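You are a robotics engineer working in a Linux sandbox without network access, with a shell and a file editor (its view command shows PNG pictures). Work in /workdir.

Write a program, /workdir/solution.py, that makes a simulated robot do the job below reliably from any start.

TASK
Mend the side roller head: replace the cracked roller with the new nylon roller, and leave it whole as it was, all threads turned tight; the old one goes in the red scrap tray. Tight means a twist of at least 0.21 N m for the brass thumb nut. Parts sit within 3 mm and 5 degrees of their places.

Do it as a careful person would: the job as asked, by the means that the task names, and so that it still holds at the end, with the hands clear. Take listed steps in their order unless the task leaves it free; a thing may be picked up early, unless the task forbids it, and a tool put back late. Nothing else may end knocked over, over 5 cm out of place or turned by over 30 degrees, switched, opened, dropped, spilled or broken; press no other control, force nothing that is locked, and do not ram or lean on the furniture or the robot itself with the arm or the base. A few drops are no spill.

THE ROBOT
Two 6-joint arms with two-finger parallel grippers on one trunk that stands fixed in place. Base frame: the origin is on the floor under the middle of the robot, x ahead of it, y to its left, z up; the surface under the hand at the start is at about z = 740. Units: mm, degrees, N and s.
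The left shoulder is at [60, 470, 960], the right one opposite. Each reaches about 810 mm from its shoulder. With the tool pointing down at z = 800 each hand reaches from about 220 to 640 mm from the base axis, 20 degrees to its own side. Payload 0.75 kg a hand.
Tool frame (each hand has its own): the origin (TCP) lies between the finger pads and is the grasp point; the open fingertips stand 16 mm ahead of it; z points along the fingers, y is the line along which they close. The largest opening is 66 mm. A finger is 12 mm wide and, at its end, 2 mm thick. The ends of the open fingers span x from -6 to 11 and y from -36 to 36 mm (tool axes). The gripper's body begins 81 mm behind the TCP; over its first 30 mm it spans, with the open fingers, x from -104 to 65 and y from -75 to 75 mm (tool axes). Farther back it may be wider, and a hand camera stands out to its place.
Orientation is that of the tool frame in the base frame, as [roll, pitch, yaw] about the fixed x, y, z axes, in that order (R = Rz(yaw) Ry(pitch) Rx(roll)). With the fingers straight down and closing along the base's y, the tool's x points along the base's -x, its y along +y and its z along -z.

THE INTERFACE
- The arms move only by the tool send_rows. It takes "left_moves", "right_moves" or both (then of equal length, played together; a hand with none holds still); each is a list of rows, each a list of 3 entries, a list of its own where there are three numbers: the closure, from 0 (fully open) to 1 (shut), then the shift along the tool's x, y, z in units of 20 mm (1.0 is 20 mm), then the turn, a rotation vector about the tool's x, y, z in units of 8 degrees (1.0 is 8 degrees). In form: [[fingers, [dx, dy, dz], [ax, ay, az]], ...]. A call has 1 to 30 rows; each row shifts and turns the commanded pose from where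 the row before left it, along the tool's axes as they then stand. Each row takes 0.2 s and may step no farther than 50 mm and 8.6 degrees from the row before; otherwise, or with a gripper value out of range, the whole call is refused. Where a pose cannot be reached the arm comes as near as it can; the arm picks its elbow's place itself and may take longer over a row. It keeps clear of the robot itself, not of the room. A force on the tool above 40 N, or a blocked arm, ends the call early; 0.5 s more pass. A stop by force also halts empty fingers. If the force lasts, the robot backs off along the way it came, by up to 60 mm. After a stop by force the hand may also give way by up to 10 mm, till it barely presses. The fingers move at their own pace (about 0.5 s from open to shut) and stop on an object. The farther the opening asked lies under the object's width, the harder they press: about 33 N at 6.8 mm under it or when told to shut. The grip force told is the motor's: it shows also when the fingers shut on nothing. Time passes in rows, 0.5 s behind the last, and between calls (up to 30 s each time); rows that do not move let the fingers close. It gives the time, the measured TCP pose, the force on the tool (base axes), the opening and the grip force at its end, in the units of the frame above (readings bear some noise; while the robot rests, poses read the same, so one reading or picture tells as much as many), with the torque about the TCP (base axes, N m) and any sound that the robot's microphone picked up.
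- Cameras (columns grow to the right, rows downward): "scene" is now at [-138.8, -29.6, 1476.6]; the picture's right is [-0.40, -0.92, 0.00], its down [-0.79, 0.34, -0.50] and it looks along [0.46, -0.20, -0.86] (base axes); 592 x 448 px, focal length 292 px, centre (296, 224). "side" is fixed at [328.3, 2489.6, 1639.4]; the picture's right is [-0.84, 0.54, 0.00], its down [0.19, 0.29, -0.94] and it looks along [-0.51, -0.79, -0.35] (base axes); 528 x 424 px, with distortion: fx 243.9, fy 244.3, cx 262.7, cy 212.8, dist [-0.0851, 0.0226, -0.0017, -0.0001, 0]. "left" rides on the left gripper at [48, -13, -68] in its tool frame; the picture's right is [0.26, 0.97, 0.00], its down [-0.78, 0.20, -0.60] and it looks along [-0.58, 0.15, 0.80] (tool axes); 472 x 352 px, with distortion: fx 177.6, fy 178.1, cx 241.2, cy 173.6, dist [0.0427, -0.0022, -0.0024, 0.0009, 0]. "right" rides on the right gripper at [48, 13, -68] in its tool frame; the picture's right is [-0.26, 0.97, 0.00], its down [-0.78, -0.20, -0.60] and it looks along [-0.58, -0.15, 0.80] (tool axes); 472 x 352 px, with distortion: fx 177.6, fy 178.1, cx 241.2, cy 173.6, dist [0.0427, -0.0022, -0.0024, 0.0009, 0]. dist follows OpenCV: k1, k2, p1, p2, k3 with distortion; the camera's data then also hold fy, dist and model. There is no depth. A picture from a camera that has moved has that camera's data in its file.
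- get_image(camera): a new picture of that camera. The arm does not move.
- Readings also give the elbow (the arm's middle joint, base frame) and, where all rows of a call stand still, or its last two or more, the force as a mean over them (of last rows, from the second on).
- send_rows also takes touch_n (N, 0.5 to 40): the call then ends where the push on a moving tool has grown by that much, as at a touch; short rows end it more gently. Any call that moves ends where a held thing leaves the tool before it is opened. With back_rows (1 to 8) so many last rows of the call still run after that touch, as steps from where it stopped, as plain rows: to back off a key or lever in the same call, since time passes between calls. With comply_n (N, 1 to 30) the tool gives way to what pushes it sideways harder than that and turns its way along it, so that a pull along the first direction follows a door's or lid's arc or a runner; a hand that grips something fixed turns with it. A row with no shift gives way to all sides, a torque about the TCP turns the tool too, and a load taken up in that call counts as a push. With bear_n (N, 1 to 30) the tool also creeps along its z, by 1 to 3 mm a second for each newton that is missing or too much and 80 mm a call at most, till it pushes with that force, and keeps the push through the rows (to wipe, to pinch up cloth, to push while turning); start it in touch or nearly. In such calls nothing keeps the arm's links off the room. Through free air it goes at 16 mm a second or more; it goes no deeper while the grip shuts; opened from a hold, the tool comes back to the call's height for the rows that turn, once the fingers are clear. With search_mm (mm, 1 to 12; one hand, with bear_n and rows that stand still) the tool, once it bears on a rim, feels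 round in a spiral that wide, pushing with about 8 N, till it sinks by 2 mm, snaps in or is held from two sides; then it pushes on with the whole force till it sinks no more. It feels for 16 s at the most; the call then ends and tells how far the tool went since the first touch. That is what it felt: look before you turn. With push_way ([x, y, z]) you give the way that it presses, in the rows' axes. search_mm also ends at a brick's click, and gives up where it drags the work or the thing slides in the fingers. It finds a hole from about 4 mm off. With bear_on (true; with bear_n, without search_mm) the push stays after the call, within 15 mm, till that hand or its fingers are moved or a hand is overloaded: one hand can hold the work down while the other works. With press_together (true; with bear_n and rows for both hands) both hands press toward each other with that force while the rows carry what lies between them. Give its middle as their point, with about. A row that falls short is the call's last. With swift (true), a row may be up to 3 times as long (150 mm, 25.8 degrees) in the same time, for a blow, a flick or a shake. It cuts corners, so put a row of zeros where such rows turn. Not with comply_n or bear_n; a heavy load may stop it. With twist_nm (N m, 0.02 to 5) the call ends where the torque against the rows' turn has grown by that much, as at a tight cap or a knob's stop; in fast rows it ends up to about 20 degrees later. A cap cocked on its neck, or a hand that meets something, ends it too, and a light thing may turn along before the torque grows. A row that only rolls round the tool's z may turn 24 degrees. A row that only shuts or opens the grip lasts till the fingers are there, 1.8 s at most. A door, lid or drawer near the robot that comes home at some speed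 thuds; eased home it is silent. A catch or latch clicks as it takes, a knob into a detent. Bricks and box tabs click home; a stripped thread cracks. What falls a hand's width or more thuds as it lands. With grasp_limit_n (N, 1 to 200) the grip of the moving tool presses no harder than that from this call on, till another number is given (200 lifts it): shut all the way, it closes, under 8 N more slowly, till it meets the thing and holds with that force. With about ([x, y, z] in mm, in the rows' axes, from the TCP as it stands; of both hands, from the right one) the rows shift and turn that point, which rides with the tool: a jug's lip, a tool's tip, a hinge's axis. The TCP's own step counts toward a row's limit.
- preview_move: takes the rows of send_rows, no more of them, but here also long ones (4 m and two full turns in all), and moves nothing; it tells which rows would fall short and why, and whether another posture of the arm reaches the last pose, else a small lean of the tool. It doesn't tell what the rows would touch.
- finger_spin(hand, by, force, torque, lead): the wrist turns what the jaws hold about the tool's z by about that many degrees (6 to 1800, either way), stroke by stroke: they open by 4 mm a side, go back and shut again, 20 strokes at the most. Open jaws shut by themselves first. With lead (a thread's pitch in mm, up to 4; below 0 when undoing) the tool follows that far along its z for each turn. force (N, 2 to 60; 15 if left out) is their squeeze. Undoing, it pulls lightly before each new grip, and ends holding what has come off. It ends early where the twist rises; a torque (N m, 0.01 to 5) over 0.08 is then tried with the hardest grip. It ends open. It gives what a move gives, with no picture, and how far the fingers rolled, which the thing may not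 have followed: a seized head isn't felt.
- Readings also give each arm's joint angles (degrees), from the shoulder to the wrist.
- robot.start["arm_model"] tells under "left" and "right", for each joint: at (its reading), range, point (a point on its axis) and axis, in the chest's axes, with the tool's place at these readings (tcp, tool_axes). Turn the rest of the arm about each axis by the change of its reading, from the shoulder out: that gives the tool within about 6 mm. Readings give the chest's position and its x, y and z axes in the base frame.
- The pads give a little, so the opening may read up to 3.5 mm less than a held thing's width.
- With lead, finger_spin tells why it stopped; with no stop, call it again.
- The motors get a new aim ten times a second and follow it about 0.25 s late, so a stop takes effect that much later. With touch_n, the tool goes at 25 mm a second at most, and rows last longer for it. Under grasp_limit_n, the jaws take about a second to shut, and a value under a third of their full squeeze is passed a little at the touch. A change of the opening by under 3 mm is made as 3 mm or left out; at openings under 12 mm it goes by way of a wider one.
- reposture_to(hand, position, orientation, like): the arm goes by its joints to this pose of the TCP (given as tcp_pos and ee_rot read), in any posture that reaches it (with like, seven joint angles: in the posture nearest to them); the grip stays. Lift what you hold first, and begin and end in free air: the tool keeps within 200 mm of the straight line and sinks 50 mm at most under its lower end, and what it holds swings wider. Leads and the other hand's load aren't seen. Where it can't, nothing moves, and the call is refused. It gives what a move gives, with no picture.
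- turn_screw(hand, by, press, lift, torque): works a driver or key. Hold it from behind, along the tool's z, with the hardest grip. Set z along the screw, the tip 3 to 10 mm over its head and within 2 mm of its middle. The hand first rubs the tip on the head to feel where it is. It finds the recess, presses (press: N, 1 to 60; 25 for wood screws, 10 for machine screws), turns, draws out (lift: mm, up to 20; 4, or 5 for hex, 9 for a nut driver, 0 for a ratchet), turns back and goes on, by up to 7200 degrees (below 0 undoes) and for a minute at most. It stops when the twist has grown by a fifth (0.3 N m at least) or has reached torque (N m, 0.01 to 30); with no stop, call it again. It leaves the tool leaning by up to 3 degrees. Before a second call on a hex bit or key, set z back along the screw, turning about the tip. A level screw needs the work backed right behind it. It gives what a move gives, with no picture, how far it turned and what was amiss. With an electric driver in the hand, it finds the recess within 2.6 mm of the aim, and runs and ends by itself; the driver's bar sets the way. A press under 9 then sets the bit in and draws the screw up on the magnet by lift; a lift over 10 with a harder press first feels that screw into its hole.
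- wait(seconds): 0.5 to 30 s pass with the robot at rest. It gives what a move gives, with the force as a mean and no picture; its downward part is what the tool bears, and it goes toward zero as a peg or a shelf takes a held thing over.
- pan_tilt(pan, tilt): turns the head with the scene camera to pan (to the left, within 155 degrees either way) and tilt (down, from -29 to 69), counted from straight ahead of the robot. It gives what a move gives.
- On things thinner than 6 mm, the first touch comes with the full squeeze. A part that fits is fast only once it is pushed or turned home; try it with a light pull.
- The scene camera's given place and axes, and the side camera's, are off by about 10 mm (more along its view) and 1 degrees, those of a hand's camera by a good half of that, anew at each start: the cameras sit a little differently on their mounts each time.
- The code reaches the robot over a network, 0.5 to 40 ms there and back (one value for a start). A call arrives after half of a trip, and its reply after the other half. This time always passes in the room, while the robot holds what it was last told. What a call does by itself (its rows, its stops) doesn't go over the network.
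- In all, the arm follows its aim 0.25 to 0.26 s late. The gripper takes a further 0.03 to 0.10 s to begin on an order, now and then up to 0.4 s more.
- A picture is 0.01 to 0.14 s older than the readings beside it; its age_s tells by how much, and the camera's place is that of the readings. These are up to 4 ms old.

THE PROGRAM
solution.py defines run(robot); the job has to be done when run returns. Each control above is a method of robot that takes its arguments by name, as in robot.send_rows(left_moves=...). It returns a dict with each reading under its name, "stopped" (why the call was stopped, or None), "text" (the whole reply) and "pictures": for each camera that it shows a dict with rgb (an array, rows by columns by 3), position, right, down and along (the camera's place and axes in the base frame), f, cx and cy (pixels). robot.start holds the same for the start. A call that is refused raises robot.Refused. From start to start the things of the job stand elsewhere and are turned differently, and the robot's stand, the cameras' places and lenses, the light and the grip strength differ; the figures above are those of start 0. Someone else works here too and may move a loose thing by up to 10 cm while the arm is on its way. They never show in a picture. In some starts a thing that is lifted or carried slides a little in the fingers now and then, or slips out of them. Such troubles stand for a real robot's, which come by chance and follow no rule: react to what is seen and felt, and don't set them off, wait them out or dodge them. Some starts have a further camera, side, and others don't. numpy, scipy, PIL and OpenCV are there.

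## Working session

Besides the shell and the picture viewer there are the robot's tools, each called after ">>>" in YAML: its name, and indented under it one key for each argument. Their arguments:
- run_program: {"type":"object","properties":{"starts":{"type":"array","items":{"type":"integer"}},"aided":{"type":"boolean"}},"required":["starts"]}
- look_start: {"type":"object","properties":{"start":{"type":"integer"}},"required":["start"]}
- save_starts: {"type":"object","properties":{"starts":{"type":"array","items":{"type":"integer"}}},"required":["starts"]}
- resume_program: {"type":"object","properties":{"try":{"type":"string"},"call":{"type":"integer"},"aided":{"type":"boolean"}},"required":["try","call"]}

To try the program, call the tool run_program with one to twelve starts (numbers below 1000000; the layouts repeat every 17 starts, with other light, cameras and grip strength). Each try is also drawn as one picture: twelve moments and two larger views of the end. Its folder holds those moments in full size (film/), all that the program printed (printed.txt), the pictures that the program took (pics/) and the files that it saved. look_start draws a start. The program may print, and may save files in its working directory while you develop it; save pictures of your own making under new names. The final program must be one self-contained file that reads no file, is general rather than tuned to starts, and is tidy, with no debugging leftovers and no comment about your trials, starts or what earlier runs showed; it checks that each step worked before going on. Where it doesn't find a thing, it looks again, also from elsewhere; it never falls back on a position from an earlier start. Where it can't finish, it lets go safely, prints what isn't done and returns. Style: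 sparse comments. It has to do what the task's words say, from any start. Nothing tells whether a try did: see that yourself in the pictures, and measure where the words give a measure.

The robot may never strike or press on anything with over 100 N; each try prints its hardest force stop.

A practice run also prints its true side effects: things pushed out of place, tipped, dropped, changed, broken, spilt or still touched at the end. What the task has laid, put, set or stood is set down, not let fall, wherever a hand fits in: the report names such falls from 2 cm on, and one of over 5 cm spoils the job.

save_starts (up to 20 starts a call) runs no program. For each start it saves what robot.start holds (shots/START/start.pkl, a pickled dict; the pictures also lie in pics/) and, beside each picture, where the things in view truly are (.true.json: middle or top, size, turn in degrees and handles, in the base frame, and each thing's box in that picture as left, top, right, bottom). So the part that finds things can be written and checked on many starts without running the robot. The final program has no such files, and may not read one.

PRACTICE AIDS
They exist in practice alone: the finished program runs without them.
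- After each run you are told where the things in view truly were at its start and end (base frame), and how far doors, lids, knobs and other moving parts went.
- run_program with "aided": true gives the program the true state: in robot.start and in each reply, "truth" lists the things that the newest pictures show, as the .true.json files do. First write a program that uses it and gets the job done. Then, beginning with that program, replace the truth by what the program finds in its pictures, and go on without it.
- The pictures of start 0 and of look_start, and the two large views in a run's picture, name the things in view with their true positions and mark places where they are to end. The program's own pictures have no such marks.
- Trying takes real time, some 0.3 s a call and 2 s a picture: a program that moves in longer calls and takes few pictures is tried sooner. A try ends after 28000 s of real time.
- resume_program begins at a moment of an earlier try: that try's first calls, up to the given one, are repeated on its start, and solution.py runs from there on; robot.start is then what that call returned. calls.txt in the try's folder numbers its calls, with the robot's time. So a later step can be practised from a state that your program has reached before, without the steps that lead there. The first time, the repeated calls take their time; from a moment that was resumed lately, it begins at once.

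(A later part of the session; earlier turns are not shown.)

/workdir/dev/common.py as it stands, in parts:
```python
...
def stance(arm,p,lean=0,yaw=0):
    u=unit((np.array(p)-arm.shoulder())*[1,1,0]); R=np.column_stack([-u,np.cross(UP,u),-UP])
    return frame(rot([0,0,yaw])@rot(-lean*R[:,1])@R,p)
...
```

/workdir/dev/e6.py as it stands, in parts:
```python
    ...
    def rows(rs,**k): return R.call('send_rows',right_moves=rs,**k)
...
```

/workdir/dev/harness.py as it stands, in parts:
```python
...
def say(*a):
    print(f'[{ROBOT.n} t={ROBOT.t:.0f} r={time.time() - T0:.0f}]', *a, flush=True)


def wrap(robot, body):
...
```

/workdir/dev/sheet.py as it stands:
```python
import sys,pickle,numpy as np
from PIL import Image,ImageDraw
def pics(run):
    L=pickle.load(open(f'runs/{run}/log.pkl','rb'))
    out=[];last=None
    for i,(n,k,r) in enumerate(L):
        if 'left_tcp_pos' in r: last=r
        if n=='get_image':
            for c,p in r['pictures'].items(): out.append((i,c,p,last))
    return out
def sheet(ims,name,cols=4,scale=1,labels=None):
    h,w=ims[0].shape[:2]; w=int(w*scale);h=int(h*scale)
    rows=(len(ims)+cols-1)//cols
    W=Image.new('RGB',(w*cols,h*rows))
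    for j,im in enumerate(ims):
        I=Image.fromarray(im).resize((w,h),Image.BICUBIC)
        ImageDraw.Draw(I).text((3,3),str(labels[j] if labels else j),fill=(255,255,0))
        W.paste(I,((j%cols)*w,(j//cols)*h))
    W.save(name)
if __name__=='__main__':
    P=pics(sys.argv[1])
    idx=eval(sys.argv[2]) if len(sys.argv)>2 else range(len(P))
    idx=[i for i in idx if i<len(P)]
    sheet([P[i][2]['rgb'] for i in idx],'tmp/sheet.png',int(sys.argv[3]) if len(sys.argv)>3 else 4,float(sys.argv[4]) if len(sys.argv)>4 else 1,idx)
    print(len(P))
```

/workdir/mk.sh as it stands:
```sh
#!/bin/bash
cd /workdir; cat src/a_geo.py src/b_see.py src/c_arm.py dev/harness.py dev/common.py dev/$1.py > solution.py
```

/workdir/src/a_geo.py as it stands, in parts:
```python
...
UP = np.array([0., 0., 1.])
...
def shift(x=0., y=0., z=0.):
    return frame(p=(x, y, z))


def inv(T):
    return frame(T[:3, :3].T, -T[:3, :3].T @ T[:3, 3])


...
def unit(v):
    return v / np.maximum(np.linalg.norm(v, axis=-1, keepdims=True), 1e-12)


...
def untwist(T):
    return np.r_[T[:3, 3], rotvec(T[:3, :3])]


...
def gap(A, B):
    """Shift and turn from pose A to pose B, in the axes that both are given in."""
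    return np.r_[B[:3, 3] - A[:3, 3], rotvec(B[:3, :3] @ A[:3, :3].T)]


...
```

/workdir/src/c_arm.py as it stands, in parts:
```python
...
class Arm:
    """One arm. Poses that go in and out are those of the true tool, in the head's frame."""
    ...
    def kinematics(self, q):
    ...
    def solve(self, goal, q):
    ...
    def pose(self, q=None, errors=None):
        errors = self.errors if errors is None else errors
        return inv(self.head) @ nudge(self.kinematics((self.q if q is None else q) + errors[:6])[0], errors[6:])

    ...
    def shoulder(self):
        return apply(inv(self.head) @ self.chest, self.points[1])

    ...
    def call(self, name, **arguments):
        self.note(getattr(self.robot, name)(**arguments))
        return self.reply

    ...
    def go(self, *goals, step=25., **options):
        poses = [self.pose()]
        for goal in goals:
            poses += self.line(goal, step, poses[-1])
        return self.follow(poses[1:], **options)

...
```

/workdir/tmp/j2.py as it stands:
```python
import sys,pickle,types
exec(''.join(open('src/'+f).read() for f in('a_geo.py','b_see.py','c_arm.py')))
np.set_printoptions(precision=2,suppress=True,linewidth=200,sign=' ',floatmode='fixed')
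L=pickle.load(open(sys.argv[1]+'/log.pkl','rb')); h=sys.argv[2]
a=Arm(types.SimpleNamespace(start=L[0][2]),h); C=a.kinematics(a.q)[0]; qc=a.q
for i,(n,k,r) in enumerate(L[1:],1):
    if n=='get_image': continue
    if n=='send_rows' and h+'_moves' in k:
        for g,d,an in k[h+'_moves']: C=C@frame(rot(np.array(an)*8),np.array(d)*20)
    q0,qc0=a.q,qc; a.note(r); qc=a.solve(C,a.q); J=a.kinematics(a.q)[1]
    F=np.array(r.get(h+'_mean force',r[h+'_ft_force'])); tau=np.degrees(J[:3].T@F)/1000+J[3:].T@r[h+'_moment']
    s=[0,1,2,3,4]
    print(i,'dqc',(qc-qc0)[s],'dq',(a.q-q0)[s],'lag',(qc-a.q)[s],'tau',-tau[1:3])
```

```bash
cd /workdir; python tmp/j2.py runs/015_start2 right | sed -n 10,70p
```

```text
17 dqc [ 10.74  31.93 -39.93   3.57  18.25] dq [ 10.63  30.73 -38.78   3.34  17.82] lag [ 0.01  0.45 -1.05  0.25  0.61] tau [-0.47 -1.35]
18 dqc [-0.04  0.20  0.62  0.05 -0.92] dq [-0.02  0.69 -0.54  0.00  0.25] lag [-0.02 -0.03  0.11  0.30 -0.56] tau [-0.34 -1.29]
19 dqc [-0.04 -0.08  1.10  0.05 -1.31] dq [ 0.02 -0.05  0.46  0.00 -1.52] lag [-0.07 -0.06  0.74  0.35 -0.36] tau [ 0.31  0.56]
20 dqc [-0.04 -0.04  1.02  0.05 -0.73] dq [-0.03  0.07  1.19 -0.00 -0.86] lag [-0.09 -0.17  0.57  0.40 -0.24] tau [ 0.43  0.43]
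21 dqc [-0.03  0.03  0.92  0.05 -0.89] dq [ 0.02  0.02  1.18 -0.00 -1.10] lag [-0.13 -0.16  0.31  0.45 -0.03] tau [ 0.50  0.85]
22 dqc [-0.04  0.12  0.76  0.05 -0.88] dq [ 0.01 -0.05  0.68 -0.00 -0.83] lag [-0.18  0.01  0.39  0.51 -0.09] tau [ 1.19  0.80]
23 dqc [-0.04  0.20  0.63  0.05 -0.73] dq [-0.05  0.12  0.53  0.41 -0.65] lag [-0.17  0.09  0.48  0.15 -0.16] tau [ 0.04 -0.15]
24 dqc [-0.02  0.13  0.27 -0.15 -0.30] dq [-0.18  0.13  0.05  0.00 -0.18] lag [-0.01  0.08  0.71  0.00 -0.28] tau [ 0.71  0.48]
25 dqc [ 0.07  0.04  0.15 -0.15 -0.09] dq [-0.00  0.04  0.55 -0.30 -0.29] lag [ 0.07  0.08  0.31  0.15 -0.08] tau [ 0.65  0.92]
26 dqc [ 0.14 -1.79 -4.85 -0.01  5.54] dq [ 0.03 -0.14 -4.33  0.01  5.56] lag [ 0.18 -1.58 -0.22  0.14 -0.09] tau [-0.53 -0.00]
27 dqc [ 0.10 -0.27  1.41 -0.01 -2.10] dq [ 0.27 -0.42  0.68 -0.11 -1.86] lag [ 0.01 -1.42  0.51  0.24 -0.33] tau [ 0.26  1.52]
28 dqc [-0.12  0.07  0.84  0.08 -0.59] dq [ 0.01 -0.07  0.95  0.00 -0.67] lag [-0.12 -1.28  0.40  0.32 -0.25] tau [ 0.12  1.18]
29 dqc [-0.13  0.22  0.59  0.08 -0.65] dq [-0.02  0.00  0.59 -0.00 -0.69] lag [-0.24 -1.06  0.41  0.40 -0.21] tau [ 0.42  1.46]
30 dqc [-0.12  0.29  0.48  0.08 -0.53] dq [-0.10 -0.03  0.35  0.00 -0.31] lag [-0.25 -0.74  0.54  0.48 -0.42] tau [ 0.45  1.12]
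31 dqc [-0.03  0.35  0.37  0.08 -0.48] dq [-0.03 -0.04  0.46 -0.00 -0.72] lag [-0.26 -0.34  0.44  0.56 -0.19] tau [ 0.43  0.75]
32 dqc [-0.01  0.44  0.23  0.08 -0.19] dq [-0.11  0.03  0.23  0.41 -0.17] lag [-0.16  0.06  0.44  0.23 -0.20] tau [-0.17 -0.38]
33 dqc [ 0.07  0.45  0.21 -0.25 -0.26] dq [ 0.02  0.11  0.32  0.00 -0.43] lag [-0.11  0.40  0.33 -0.01 -0.04] tau [ 0.92  0.65]
34 dqc [ 0.05  0.43  0.24 -0.24 -0.27] dq [-0.01  0.57  0.10 -0.41 -0.07] lag [-0.04  0.26  0.47  0.15 -0.24] tau [-0.23 -0.21]
35 dqc [ 0.07 -0.00  0.23  0.08 -0.31] dq [ 0.02  0.07  0.27 -0.00 -0.34] lag [ 0.01  0.20  0.43  0.23 -0.21] tau [ 0.62  0.51]
36 dqc [ 0.06 -0.88 -4.45  0.11  5.23] dq [-0.00 -0.05 -4.02  0.01  5.18] lag [ 0.07 -0.63  0.00  0.33 -0.16] tau [-0.53 -0.84]
37 dqc [ 0.05 -0.25  1.77  0.06 -2.04] dq [ 0.01  0.02  0.68 -0.01 -1.31] lag [ 0.11 -0.90  1.09  0.39 -0.90] tau [ 0.02  0.71]
38 dqc [ 0.04 -0.19  1.27  0.06 -1.45] dq [ 0.04 -0.08  1.95 -0.00 -2.08] lag [ 0.11 -1.01  0.41  0.46 -0.27] tau [ 0.58  1.28]
39 dqc [ 0.02  0.05  0.91  0.06 -1.18] dq [ 0.10  0.08  0.56  0.00 -0.84] lag [ 0.03 -1.04  0.76  0.52 -0.61] tau [ 0.60  1.19]
40 dqc [-0.06  0.03  0.67  0.06 -0.82] dq [ 0.02 -0.02  0.54 -0.00 -0.82] lag [-0.05 -0.99  0.89  0.58 -0.61] tau [ 0.29  0.91]
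41 dqc [-0.06 -0.00  0.22  0.06 -0.15] dq [-0.01 -0.01  0.40 -0.00 -0.29] lag [-0.10 -0.98  0.70  0.64 -0.47] tau [-0.08  0.80]
42 dqc [-0.12 -0.90 -4.74  0.10  5.43] dq [-0.09 -0.43 -3.74  0.50  4.87] lag [-0.13 -1.45 -0.29  0.24  0.09] tau [-0.60 -0.23]
43 dqc [ 0.01 -0.07  0.69 -0.24 -1.04] dq [-0.04 -0.10 -0.01 -0.20 -0.49] lag [-0.09 -1.42  0.40  0.20 -0.45] tau [ 0.46  1.34]
44 dqc [ 0.03 -0.01  0.60 -0.12 -0.65] dq [ 0.02  0.02  0.19  0.00 -0.51] lag [-0.08 -1.46  0.81  0.08 -0.59] tau [ 0.46  1.71]
45 dqc [ 0.02 -0.01  0.59 -0.12 -0.46] dq [ 0.04 -0.02  0.76 -0.10 -0.54] lag [-0.11 -1.45  0.64  0.06 -0.51] tau [ 0.67  1.85]
46 dqc [-0.01  0.06  0.48 -0.06 -0.54] dq [-0.01 -0.07  0.54  0.00 -0.67] lag [-0.10 -1.32  0.58 -0.00 -0.37] tau [ 0.29  1.05]
47 dqc [-0.00  0.13  0.35 -0.06 -0.37] dq [-0.05  0.01  0.46 -0.20 -0.57] lag [-0.06 -1.20  0.47  0.14 -0.17] tau [ 0.31  1.31]
48 dqc [ 0.03  0.17  0.30  0.06 -0.28] dq [-0.01  0.02  0.33  0.00 -0.15] lag [-0.02 -1.05  0.44  0.20 -0.30] tau [-0.08  0.10]
49 dqc [ 0.03  0.19  0.25  0.06 -0.39] dq [ 0.00 -0.06  0.10  0.00 -0.34] lag [ 0.02 -0.80  0.59  0.26 -0.34] tau [ 0.12  0.97]
50 dqc [ 0.03  0.23  0.19  0.06 -0.18] dq [ 0.02 -0.05  0.70 -0.00 -0.65] lag [ 0.04 -0.52  0.08  0.32  0.13] tau [ 0.36  0.76]
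51 dqc [ 0.02  0.32  0.05  0.06 -0.12] dq [ 0.00  0.05 -0.06 -0.00  0.21] lag [ 0.06 -0.25  0.19  0.38 -0.21] tau [-0.11 -0.52]
52 dqc [ 0.02  0.30  0.08  0.06 -0.26] dq [ 0.04  0.05 -0.11  0.00  0.05] lag [ 0.05 -0.01  0.38  0.44 -0.52] tau [ 0.07 -0.55]
53 dqc [ 0.00  0.26  0.13  0.06 -0.28] dq [ 0.05  0.01  0.09 -0.00 -0.51] lag [-0.00  0.24  0.42  0.50 -0.29] tau [ 0.58  0.41]
54 dqc [-0.03  0.26  0.13  0.06 -0.04] dq [-0.01  0.52  0.27  0.30  0.00] lag [-0.01 -0.02  0.28  0.26 -0.33] tau [ 0.08 -0.71]
55 dqc [-0.02  0.03  0.29 -0.12 -0.44] dq [-0.02  0.14  0.12  0.10 -0.47] lag [-0.02 -0.13  0.45  0.04 -0.31] tau [ 0.31  0.37]
56 dqc [  8.32   7.83 -16.80  -0.19  -2.26] dq [  8.35   7.82 -16.51  -0.27  -1.71] lag [-0.04 -0.11  0.16  0.11 -0.87] tau [-0.91 -1.55]
57 dqc [-0.09 -0.35  1.68 -0.01 -2.13] dq [ 0.01  0.02  1.66 -0.10 -2.68] lag [-0.14 -0.48  0.18  0.20 -0.32] tau [ 0.89  1.33]
58 dqc [-0.09 -0.30  1.53  0.03 -1.53] dq [ 0.01  0.03  0.77 -0.11 -1.00] lag [-0.25 -0.81  0.94  0.34 -0.84] tau [ 0.55  1.00]
59 dqc [-0.10 -0.25  1.43  0.09 -1.38] dq [ 0.00 -0.01  1.13 -0.04 -1.02] lag [-0.35 -1.05  1.24  0.47 -1.20] tau [ 0.74  1.04]
60 dqc [-0.41 -1.99 -3.90  0.42  4.59] dq [-0.41 -1.22 -2.70  0.33  3.72] lag [-0.35 -1.82  0.04  0.56 -0.33] tau [-0.46  0.21]
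61 dqc [ 0.17  0.31  0.43 -0.10 -0.99] dq [-0.04 -0.23  0.03  0.01 -0.30] lag [-0.14 -1.29  0.45  0.46 -1.02] tau [-0.21 -0.55]
62 dqc [ 0.20  0.50  0.05 -0.11 -0.39] dq [-0.00  0.05 -0.11 -0.02 -0.63] lag [ 0.06 -0.83  0.61  0.37 -0.77] tau [-0.07 -0.44]
63 dqc [ 0.20  0.45  0.05 -0.09  0.22] dq [ 0.25  0.03  0.07 -0.03 -0.30] lag [ 0.01 -0.41  0.59  0.31 -0.25] tau [ 0.51  0.26]
64 dqc [-0.00  0.42  0.09 -0.06  0.37] dq [ 0.00  0.18  0.45 -0.04  0.37] lag [ 0.01 -0.18  0.23  0.29 -0.25] tau [-0.79 -1.07]
65 dqc [-0.00  0.29  0.43 -0.03 -0.64] dq [ 0.01  0.14  0.22 -0.02 -0.66] lag [-0.00 -0.03  0.44  0.28 -0.23] tau [ 0.76  0.61]
66 dqc [-0.01  0.19  0.57 -0.01 -0.44] dq [ 0.02  0.12  0.25 -0.00 -0.17] lag [-0.03  0.04  0.76  0.27 -0.50] tau [ 0.58  0.30]
67 dqc [-0.02  0.12  0.72 -0.01 -0.68] dq [-0.01  0.08  1.00  0.00 -0.99] lag [-0.04  0.08  0.48  0.26 -0.20] tau [ 0.71  0.55]
68 dqc [-0.02  0.11  0.75 -0.01 -0.78] dq [-0.07  0.08  0.64  0.03 -0.52] lag [ 0.00  0.11  0.59  0.22 -0.46] tau [ 0.99  0.72]
69 dqc [ 0.03  0.11  0.77 -0.03 -0.96] dq [ 0.04  0.43  0.72 -0.01 -0.95] lag [-0.00 -0.21  0.64  0.19 -0.47] tau [ 1.20  0.99]
70 dqc [-0.01 -0.58 -4.60 -0.23  4.87] dq [-0.02 -0.04 -3.91 -0.06  4.55] lag [ 0.01 -0.74 -0.05  0.03 -0.15] tau [-0.72 -0.70]
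71 dqc [ 0.02 -0.25  1.88  0.02 -1.96] dq [ 0.04  0.02  0.60 -0.15 -1.12] lag [-0.02 -1.02  1.23  0.20 -0.99] tau [ 0.67  1.14]
72 dqc [-0.01 -0.23  1.39  0.10 -1.41] dq [ 0.00 -0.04  2.14 -0.02 -2.10] lag [-0.03 -1.20  0.48  0.32 -0.30] tau [-0.00  1.17]
73 dqc [-0.01 -0.11  1.18  0.12 -1.31] dq [-0.01  0.05  0.55  0.00 -0.70] lag [-0.03 -1.36  1.11  0.44 -0.90] tau [ 0.46  1.14]
74 dqc [-0.01 -0.11  0.93  0.12 -1.00] dq [-0.01  0.00  0.90  0.21 -1.10] lag [-0.03 -1.48  1.14  0.35 -0.80] tau [ 0.12  1.07]
75 dqc [-0.03 -0.60 -5.23 -0.10  5.53] dq [ 0.00 -0.05 -4.52 -0.00  5.38] lag [-0.06 -2.03  0.44  0.25 -0.65] tau [-1.45 -0.66]
76 dqc [-0.00 -0.26  1.10 -0.01 -1.38] dq [-0.00 -0.36  0.55 -0.18 -1.30] lag [-0.06 -1.93  0.98  0.43 -0.73] tau [ 0.01  1.55]
77 dqc [ 0.00 -0.04  0.63  0.10 -0.47] dq [ 0.04 -0.03  0.59  0.07 -0.67] lag [-0.10 -1.94  1.02  0.45 -0.54] tau [ 0.29  1.42]
```

```bash
cd /workdir; cat > dev/e8.py <<'EOF'
def send(A,steps,**k):
    q=A.q+A.lag; aim=A.kinematics(q)[0]; rows=[]
    for s in steps:
        before,aim=aim,A.kinematics(q+s)[0]; d=untwist(inv(before)@aim); rows.append([A.closure,(d[:3]/20).tolist(),(d[3:]/8).tolist()])
    A.call('send_rows',**{A.side+'_moves':rows},**k)
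def glide(A,goal,gain,step,wig,n=2):
    out=[]; u=unit((goal[:3,3]-A.shoulder())*[1,1,0])
    for i in range(12):
        here=A.pose()@shift(z=23); J=np.array([gap(here,A.pose(A.q+d)@shift(z=23))*100 for d in np.eye(6)/100]).T
        down=np.array([0,0,1,0,0,0.]); down[3:]=-np.linalg.solve(J[3:,3:],J[3:,2]); down/=-(J@down)[2]
        d=gap(here,goal@shift(z=23)); W=np.array([1,1,1,.02,.02,1])
        x=np.linalg.lstsq(np.c_[J@down,J[:,3:]]*W[:,None],d*W,rcond=None)[0]
        miss=-(d+J@down*d[2]); out.append([miss[:3]@u,miss[:3]@np.cross(UP,u),-d[2],np.linalg.norm(miss[3:]),miss[5]])
        if d[2]>-2: break
        dq=down*min(step,x[0])+np.r_[0,0,0,x[1:]*gain]
        w=np.array([0,0,0,wig,0,wig])
        send(A,[dq*.3+w]+[dq*(.3+.7*(j+1)/(n-1))+w*(1-(j+1)/(n-1)) for j in range(n-1)])
    o=np.array(out); say('glide',A.side,gain,step,wig,n,len(o),'slope',(J@down)[:2]@u); print('  rad',o[:,0]); print('  tan',o[:,1]); print('  z  ',o[:,2]); print('  ang',o[:,3]); print('  yaw',o[:,4])
def body(robot):
    R,L=Arm(robot,'right'),Arm(robot,'left')
    L.go(stance(L,[250,330,260])); 
    for p,lean in(([450,-155,200],0),([450,-50,200],12)):
        for gain,step,wig,n in((.7,5,0,2),(.7,5,.8,2),(.7,5,.8,3),(.7,5,1.5,3),(.5,5,.8,3)):
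            G=stance(R,p,lean); R.go(shift(z=50)@G); R.go(shift(z=28)@G); glide(R,G,gain,step,wig,n)
def run(robot): wrap(robot,body)
EOF
./mk.sh e8
```

```text
(no output)
```

>>> run_program:
  starts: [5,6]
  aided: true

```text
start 5: the program ran to its end; ended at 12 s after 9 calls; force stops 0; side effects: none; picture: runs/016_start5/film.png
truly, at the start (base frame, mm): nylon roller middle [450.0, -85.0, 784.0], turned -90.0 degrees; steel roller middle [450.0, -85.0, 818.0], turned -90.0 degrees; nylon roller middle [338.0, 68.0, 760.0], turned -166.0 degrees; steel roller middle [450.0, -170.0, 818.0], turned -90.0 degrees; nylon roller middle [450.0, -255.0, 784.0], turned -90.0 degrees; steel roller middle [450.0, -255.0, 818.0], turned -90.0 degrees; tie bar middle [450.0, -170.0, 839.0], turned -90.0 degrees; brass thumb nut middle [450.0, -85.0, 853.0], turned -90.0 degrees; brass thumb nut middle [450.0, -255.0, 853.0], turned -90.0 degrees; cracked roller middle [450.0, -170.0, 784.0], turned -90.0 degrees; former scrap top [465.0, -445.0, 744.0], turned -90.0 degrees; red scrap tray middle [465.0, -445.0, 755.0], turned -90.0 degrees; hose spigot middle [433.0, 236.0, 765.0], turned -90.0 degrees; drain plug middle [443.0, 308.0, 765.0], turned -90.0 degrees
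truly, at the end (base frame, mm): nylon roller middle [450.0, -85.0, 784.0], turned -90.0 degrees; steel roller middle [450.0, -85.0, 818.0], turned -90.0 degrees; nylon roller middle [338.0, 68.0, 760.0], turned -166.0 degrees; steel roller middle [450.0, -170.0, 818.0], turned -90.0 degrees; nylon roller middle [450.0, -255.0, 784.0], turned -90.0 degrees; steel roller middle [450.0, -255.0, 818.0], turned -90.0 degrees; tie bar middle [450.0, -170.0, 839.0], turned -90.0 degrees; brass thumb nut middle [450.0, -85.0, 853.0], turned -90.0 degrees; brass thumb nut middle [450.0, -255.0, 853.0], turned -90.0 degrees; cracked roller middle [450.0, -170.0, 784.0], turned -90.0 degrees; former scrap top [465.0, -445.0, 744.0], turned -90.0 degrees; drain plug middle [443.0, 308.0, 765.0], turned -90.0 degrees; roller leaflet middle [733.0, -205.0, 873.0], turned -104.0 degrees; hose spigot middle [433.0, 236.0, 765.0], turned -90.0 degrees; red scrap tray middle [465.0, -445.0, 755.0], turned -90.0 degrees
t('  z  ',o[:,2]); print('  ang',o[:,3]); print('  yaw',o[:,4])
                                                                       ~~~~~~~~~~~~^~
ValueError: matmul: Input operand 1 has a mismatch in its core dimension 0, with gufunc signature (n?,k),(k,m?)->(n?,m?) (size 3 is different from 2)

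start 6: the program ran to its end; ended at 10 s after 8 calls; force stops 0; side effects: none; picture: runs/016_start6/film.png
truly, at the start (base frame, mm): nylon roller middle [450.0, 15.0, 784.0], turned -90.0 degrees; steel roller middle [450.0, 15.0, 818.0], turned -90.0 degrees; nylon roller middle [617.0, 103.0, 760.0], turned 130.0 degrees; steel roller middle [450.0, -70.0, 818.0], turned -90.0 degrees; nylon roller middle [450.0, -155.0, 784.0], turned -90.0 degrees; steel roller middle [450.0, -155.0, 818.0], turned -90.0 degrees; tie bar middle [450.0, -70.0, 839.0], turned -90.0 degrees; brass thumb nut middle [450.0, 15.0, 853.0], turned -90.0 degrees; brass thumb nut middle [450.0, -155.0, 853.0], turned -90.0 degrees; cracked roller middle [450.0, -70.0, 784.0], turned -90.0 degrees; former scrap top [465.0, -345.0, 744.0], turned -90.0 degrees; red scrap tray middle [465.0, -345.0, 755.0], turned -90.0 degrees; hose spigot middle [433.0, 336.0, 765.0], turned -90.0 degrees; drain plug middle [443.0, 408.0, 765.0], turned -90.0 degrees; vent cap middle [573.0, 336.0, 757.0], turned 90.0 degrees
truly, at the end (base frame, mm): nylon roller middle [450.0, 15.0, 784.0], turned -90.0 degrees; steel roller middle [450.0, 15.0, 818.0], turned -90.0 degrees; nylon roller middle [617.0, 103.0, 760.0], turned 130.0 degrees; steel roller middle [450.0, -70.0, 818.0], turned -90.0 degrees; nylon roller middle [450.0, -155.0, 784.0], turned -90.0 degrees; steel roller middle [450.0, -155.0, 818.0], turned -90.0 degrees; tie bar middle [450.0, -70.0, 839.0], turned -90.0 degrees; brass thumb nut middle [450.0, 15.0, 853.0], turned -90.0 degrees; brass thumb nut middle [450.0, -155.0, 853.0], turned -90.0 degrees; cracked roller middle [450.0, -70.0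, 784.0], turned -90.0 degrees; former scrap top [465.0, -345.0, 744.0], turned -90.0 degrees; red scrap tray middle [465.0, -345.0, 755.0], turned -90.0 degrees; hose spigot middle [433.0, 336.0, 765.0], turned -90.0 degrees; drain plug middle [443.0, 408.0, 765.0], turned -90.0 degrees; black thumb nut middle [510.0, 408.0, 756.0], turned 90.0 degrees; roller leaflet middle [795.0, -15.0, 873.0], turned -94.0 degrees
t('  z  ',o[:,2]); print('  ang',o[:,3]); print('  yaw',o[:,4])
                                                                       ~~~~~~~~~~~~^~
ValueError: matmul: Input operand 1 has a mismatch in its core dimension 0, with gufunc signature (n?,k),(k,m?)->(n?,m?) (size 3 is different from 2)
```

```bash
cd /workdir; for s in 5 6; do cat runs/016_start$s/out.txt; done
```

```text
Traceback (most recent call last):
  File "solution.py", line 562, in wrap
    body(ROBOT)
    ~~~~^^^^^^^
  File "solution.py", line 622, in body
    G=stance(R,p,lean); R.go(shift(z=50)@G); R.go(shift(z=28)@G); glide(R,G,gain,step,wig,n)
                                                                  ~~~~~^^^^^^^^^^^^^^^^^^^^^
  File "solution.py", line 616, in glide
    o=np.array(out); say('glide',A.side,gain,step,wig,n,len(o),'slope',(J@down)[:2]@u); print('  rad',o[:,0]); print('  tan',o[:,1]); print('  z  ',o[:,2]); print('  ang',o[:,3]); print('  yaw',o[:,4])
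                                                                       ~~~~~~~~~~~~^~
ValueError: matmul: Input operand 1 has a mismatch in its core dimension 0, with gufunc signature (n?,k),(k,m?)->(n?,m?) (size 3 is different from 2)
Traceback (most recent call last):
  File "solution.py", line 562, in wrap
    body(ROBOT)
    ~~~~^^^^^^^
  File "solution.py", line 622, in body
    G=stance(R,p,lean); R.go(shift(z=50)@G); R.go(shift(z=28)@G); glide(R,G,gain,step,wig,n)
                                                                  ~~~~~^^^^^^^^^^^^^^^^^^^^^
  File "solution.py", line 616, in glide
    o=np.array(out); say('glide',A.side,gain,step,wig,n,len(o),'slope',(J@down)[:2]@u); print('  rad',o[:,0]); print('  tan',o[:,1]); print('  z  ',o[:,2]); print('  ang',o[:,3]); print('  yaw',o[:,4])
                                                                       ~~~~~~~~~~~~^~
ValueError: matmul: Input operand 1 has a mismatch in its core dimension 0, with gufunc signature (n?,k),(k,m?)->(n?,m?) (size 3 is different from 2)
```

```bash
cd /workdir; sed -i 's/(J@down)\[:2\]@u/(J@down)[:3]@u/' dev/e8.py; ./mk.sh e8
```

```text
(no output)
```

>>> run_program:
  starts: [5]
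  aided: true

```text
start 5: the program ran to its end; ended at 96 s after 90 calls; force stops 0; side effects: none; picture: runs/017_start5/film.png
truly, at the start (base frame, mm): nylon roller middle [450.0, -85.0, 784.0], turned -90.0 degrees; steel roller middle [450.0, -85.0, 818.0], turned -90.0 degrees; nylon roller middle [338.0, 68.0, 760.0], turned -166.0 degrees; steel roller middle [450.0, -170.0, 818.0], turned -90.0 degrees; nylon roller middle [450.0, -255.0, 784.0], turned -90.0 degrees; steel roller middle [450.0, -255.0, 818.0], turned -90.0 degrees; tie bar middle [450.0, -170.0, 839.0], turned -90.0 degrees; brass thumb nut middle [450.0, -85.0, 853.0], turned -90.0 degrees; brass thumb nut middle [450.0, -255.0, 853.0], turned -90.0 degrees; cracked roller middle [450.0, -170.0, 784.0], turned -90.0 degrees; former scrap top [465.0, -445.0, 744.0], turned -90.0 degrees; red scrap tray middle [465.0, -445.0, 755.0], turned -90.0 degrees; hose spigot middle [433.0, 236.0, 765.0], turned -90.0 degrees; drain plug middle [443.0, 308.0, 765.0], turned -90.0 degrees
truly, at the end (base frame, mm): nylon roller middle [450.0, -85.0, 784.0], turned -90.0 degrees; steel roller middle [450.0, -85.0, 818.0], turned -90.0 degrees; nylon roller middle [338.0, 68.0, 760.0], turned -166.0 degrees; nylon roller middle [450.0, -255.0, 784.0], turned -90.0 degrees; steel roller middle [450.0, -255.0, 818.0], turned -90.0 degrees; tie bar middle [450.0, -170.0, 839.0], turned -90.0 degrees; brass thumb nut middle [450.0, -85.0, 853.0], turned -90.0 degrees; brass thumb nut middle [450.0, -255.0, 853.0], turned -90.0 degrees; cracked roller middle [450.0, -170.0, 784.0], turned -90.0 degrees; former scrap top [465.0, -445.0, 744.0], turned -90.0 degrees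; drain plug middle [443.0, 308.0, 765.0], turned -90.0 degrees; hose spigot middle [433.0, 236.0, 765.0], turned -90.0 degrees; roller leaflet middle [733.0, -205.0, 873.0], turned -104.0 degrees; vent cap middle [573.0, 236.0, 757.0], turned 90.0 degrees; float ball middle [573.0, 308.0, 769.0], turned 90.0 degrees; red scrap tray middle [465.0, -445.0, 755.0], turned -90.0 degrees
```

```bash
cd /workdir; cat runs/017_start5/out.txt
```

```text
[9 t=13 r=7] glide right 0.7 5 0 2 7 slope -0.1664612965919125
  rad [-0.58 -0.89 -1.07 -0.96  0.07  0.43  0.04]
  tan [ 0.37  0.73  0.44  0.49  0.57  0.69 -0.63]
  z   [24.2 19.6 13.9 10.7  8.6  5.   0.6]
  ang [0.23 0.31 0.32 0.51 0.81 1.01 0.91]
  yaw [ 0.07  0.07 -0.03  0.07  0.07  0.07  0.06]
[18 t=21 r=11] glide right 0.7 5 0.8 2 8 slope -0.17562223091977683
  rad [-0.98 -0.7  -0.27 -0.22  0.56 -0.52 -0.48 -0.13]
  tan [ 1.39  1.23  0.4  -0.35 -0.49  0.63 -1.15  0.13]
  z   [29.6 26.2 21.2 15.1 13.6  7.7  3.3 -1.3]
  ang [0.29 0.39 0.62 0.86 1.01 0.91 0.96 1.1 ]
  yaw [ 0.07 -0.23 -0.14  0.06 -0.04 -0.03 -0.14 -0.03]
[27 t=30 r=16] glide right 0.7 5 0.8 3 8 slope -0.1725226080011911
  rad [-0.3  -1.05 -0.59 -0.67 -1.53  0.06  0.24  0.12]
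  tan [-0.79  1.31  0.99 -0.44  0.25  0.21  0.21 -0.77]
  z   [34.2 28.8 21.9 17.  10.8  7.1  2.9 -0.6]
  ang [0.58 0.56 0.54 0.61 0.53 1.   1.12 1.13]
  yaw [ 0.36 -0.43 -0.03 -0.04  0.17 -0.03  0.17 -0.14]
[36 t=40 r=22] glide right 0.7 5 1.5 3 8 slope -0.17531740021936654
  rad [-0.61 -0.57 -1.5  -0.57 -0.03 -0.85  0.53 -0.28]
  tan [-0.6   1.57 -0.42  0.44  0.47  0.74 -0.76 -0.75]
  z   [33.5 30.4 23.9 17.6 14.9  9.3  6.1 -1.4]
  ang [0.28 0.6  0.39 0.61 0.91 0.73 1.13 1.07]
  yaw [-0.04 -0.33 -0.23 -0.03  0.07  0.07  0.16 -0.34]
[46 t=51 r=27] glide right 0.5 5 0.8 3 9 slope -0.16995718985017574
  rad [ 0.65 -0.68  0.1  -0.41 -1.23 -0.87  0.29  0.22  0.69]
  tan [ 0.56  1.64  1.39  0.43 -0.83 -0.15  0.31  0.8  -0.63]
  z   [34.2 28.9 25.7 20.9 14.9 11.   6.9  4.3 -0.3]
  ang [0.44 0.57 0.67 0.64 0.72 0.71 1.   1.01 1.12]
  yaw [ 0.17  0.07 -0.03 -0.23 -0.34 -0.04 -0.03  0.07 -0.04]
[55 t=60 r=32] glide right 0.7 5 0 2 8 slope -0.08348350334552354
  rad [ 0.76  1.05  1.04 -0.47 -0.59  0.19 -0.06 -0.23]
  tan [-0.51  0.18  0.17  0.29  0.22  0.41  0.42 -0.09]
  z   [25.99 22.89 20.4  15.28 11.48  8.41  3.81 -0.99]
  ang [0.26 0.12 0.07 0.21 0.21 0.12 0.12 0.44]
  yaw [ 0.13  0.07  0.07  0.07  0.07  0.07  0.07 -0.43]
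[63 t=67 r=36] glide right 0.7 5 0.8 2 7 slope -0.08042211287508762
  rad [ 1.63 -0.94  0.19 -0.06 -1.11 -0.27  0.54]
  tan [-0.79  1.17  0.16  0.65 -0.59  0.35 -0.03]
  z   [30.4  20.37 18.6  14.7   7.69  6.91  0.53]
  ang [0.31 0.62 0.11 0.15 0.31 0.1  0.42]
  yaw [-0.09 -0.37  0.05 -0.11  0.01 -0.03 -0.13]
[72 t=77 r=41] glide right 0.7 5 0.8 3 8 slope -0.08816352383436936
  rad [ 2.43 -1.36  0.13  0.34 -1.14 -0.34 -0.1  -0.12]
  tan [-0.21  1.58  0.49  0.4  -1.23 -0.43  0.34 -0.45]
  z   [30.53 21.87 20.2  18.02  8.7   6.82  2.53 -1.07]
  ang [0.36 0.51 0.07 0.29 0.18 0.2  0.51 0.43]
  yaw [-0.07  0.13  0.07 -0.09 -0.15 -0.03  0.13 -0.11]
[81 t=86 r=46] glide right 0.7 5 1.5 3 8 slope -0.08126215091300058
  rad [ 2.16 -0.27 -0.34 -0.5  -0.52 -0.   -0.25  0.4 ]
  tan [ 0.04  1.33 -0.07  0.93 -0.33  0.27 -0.81 -0.27]
  z   [32.52 25.88 19.09 14.7   9.81  4.72  3.93  0.43]
  ang [0.36 0.32 0.22 0.07 0.32 0.28 0.54 0.5 ]
  yaw [ 0.23 -0.01  0.03  0.07 -0.09  0.03 -0.21  0.01]
[90 t=96 r=51] glide right 0.5 5 0.8 3 8 slope -0.07761608441720075
  rad [ 2.31  1.1   0.08  1.47 -0.38  0.23 -0.32 -0.25]
  tan [ 1.5   1.32  0.87 -0.47 -0.38 -0.59 -0.11 -0.52]
  z   [32.62 25.72 24.79 22.43 14.71 13.53  6.62  1.73]
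  ang [0.29 0.59 0.25 0.5  0.34 0.36 0.25 0.32]
  yaw [ 0.19 -0.47 -0.21  0.23 -0.33  0.03 -0.11  0.05]
```

```bash
cd /workdir; cat > tmp/z1.py <<'EOF'
import sys; sys.path.insert(0,'dev')
from sheet import *
P=pics('015_start6'); Q=pics('015_start2'); R=pics('015_start9'); S=pics('015_start5')
sheet([Q[i][2]['rgb'] for i in(1,3,4,7)]+[R[i][2]['rgb'] for i in(1,3,4,7)]+[S[i][2]['rgb'] for i in(1,3,4,7)],'tmp/sheet.png',4)
EOF
python tmp/z1.py
```

```text
(no output)
```

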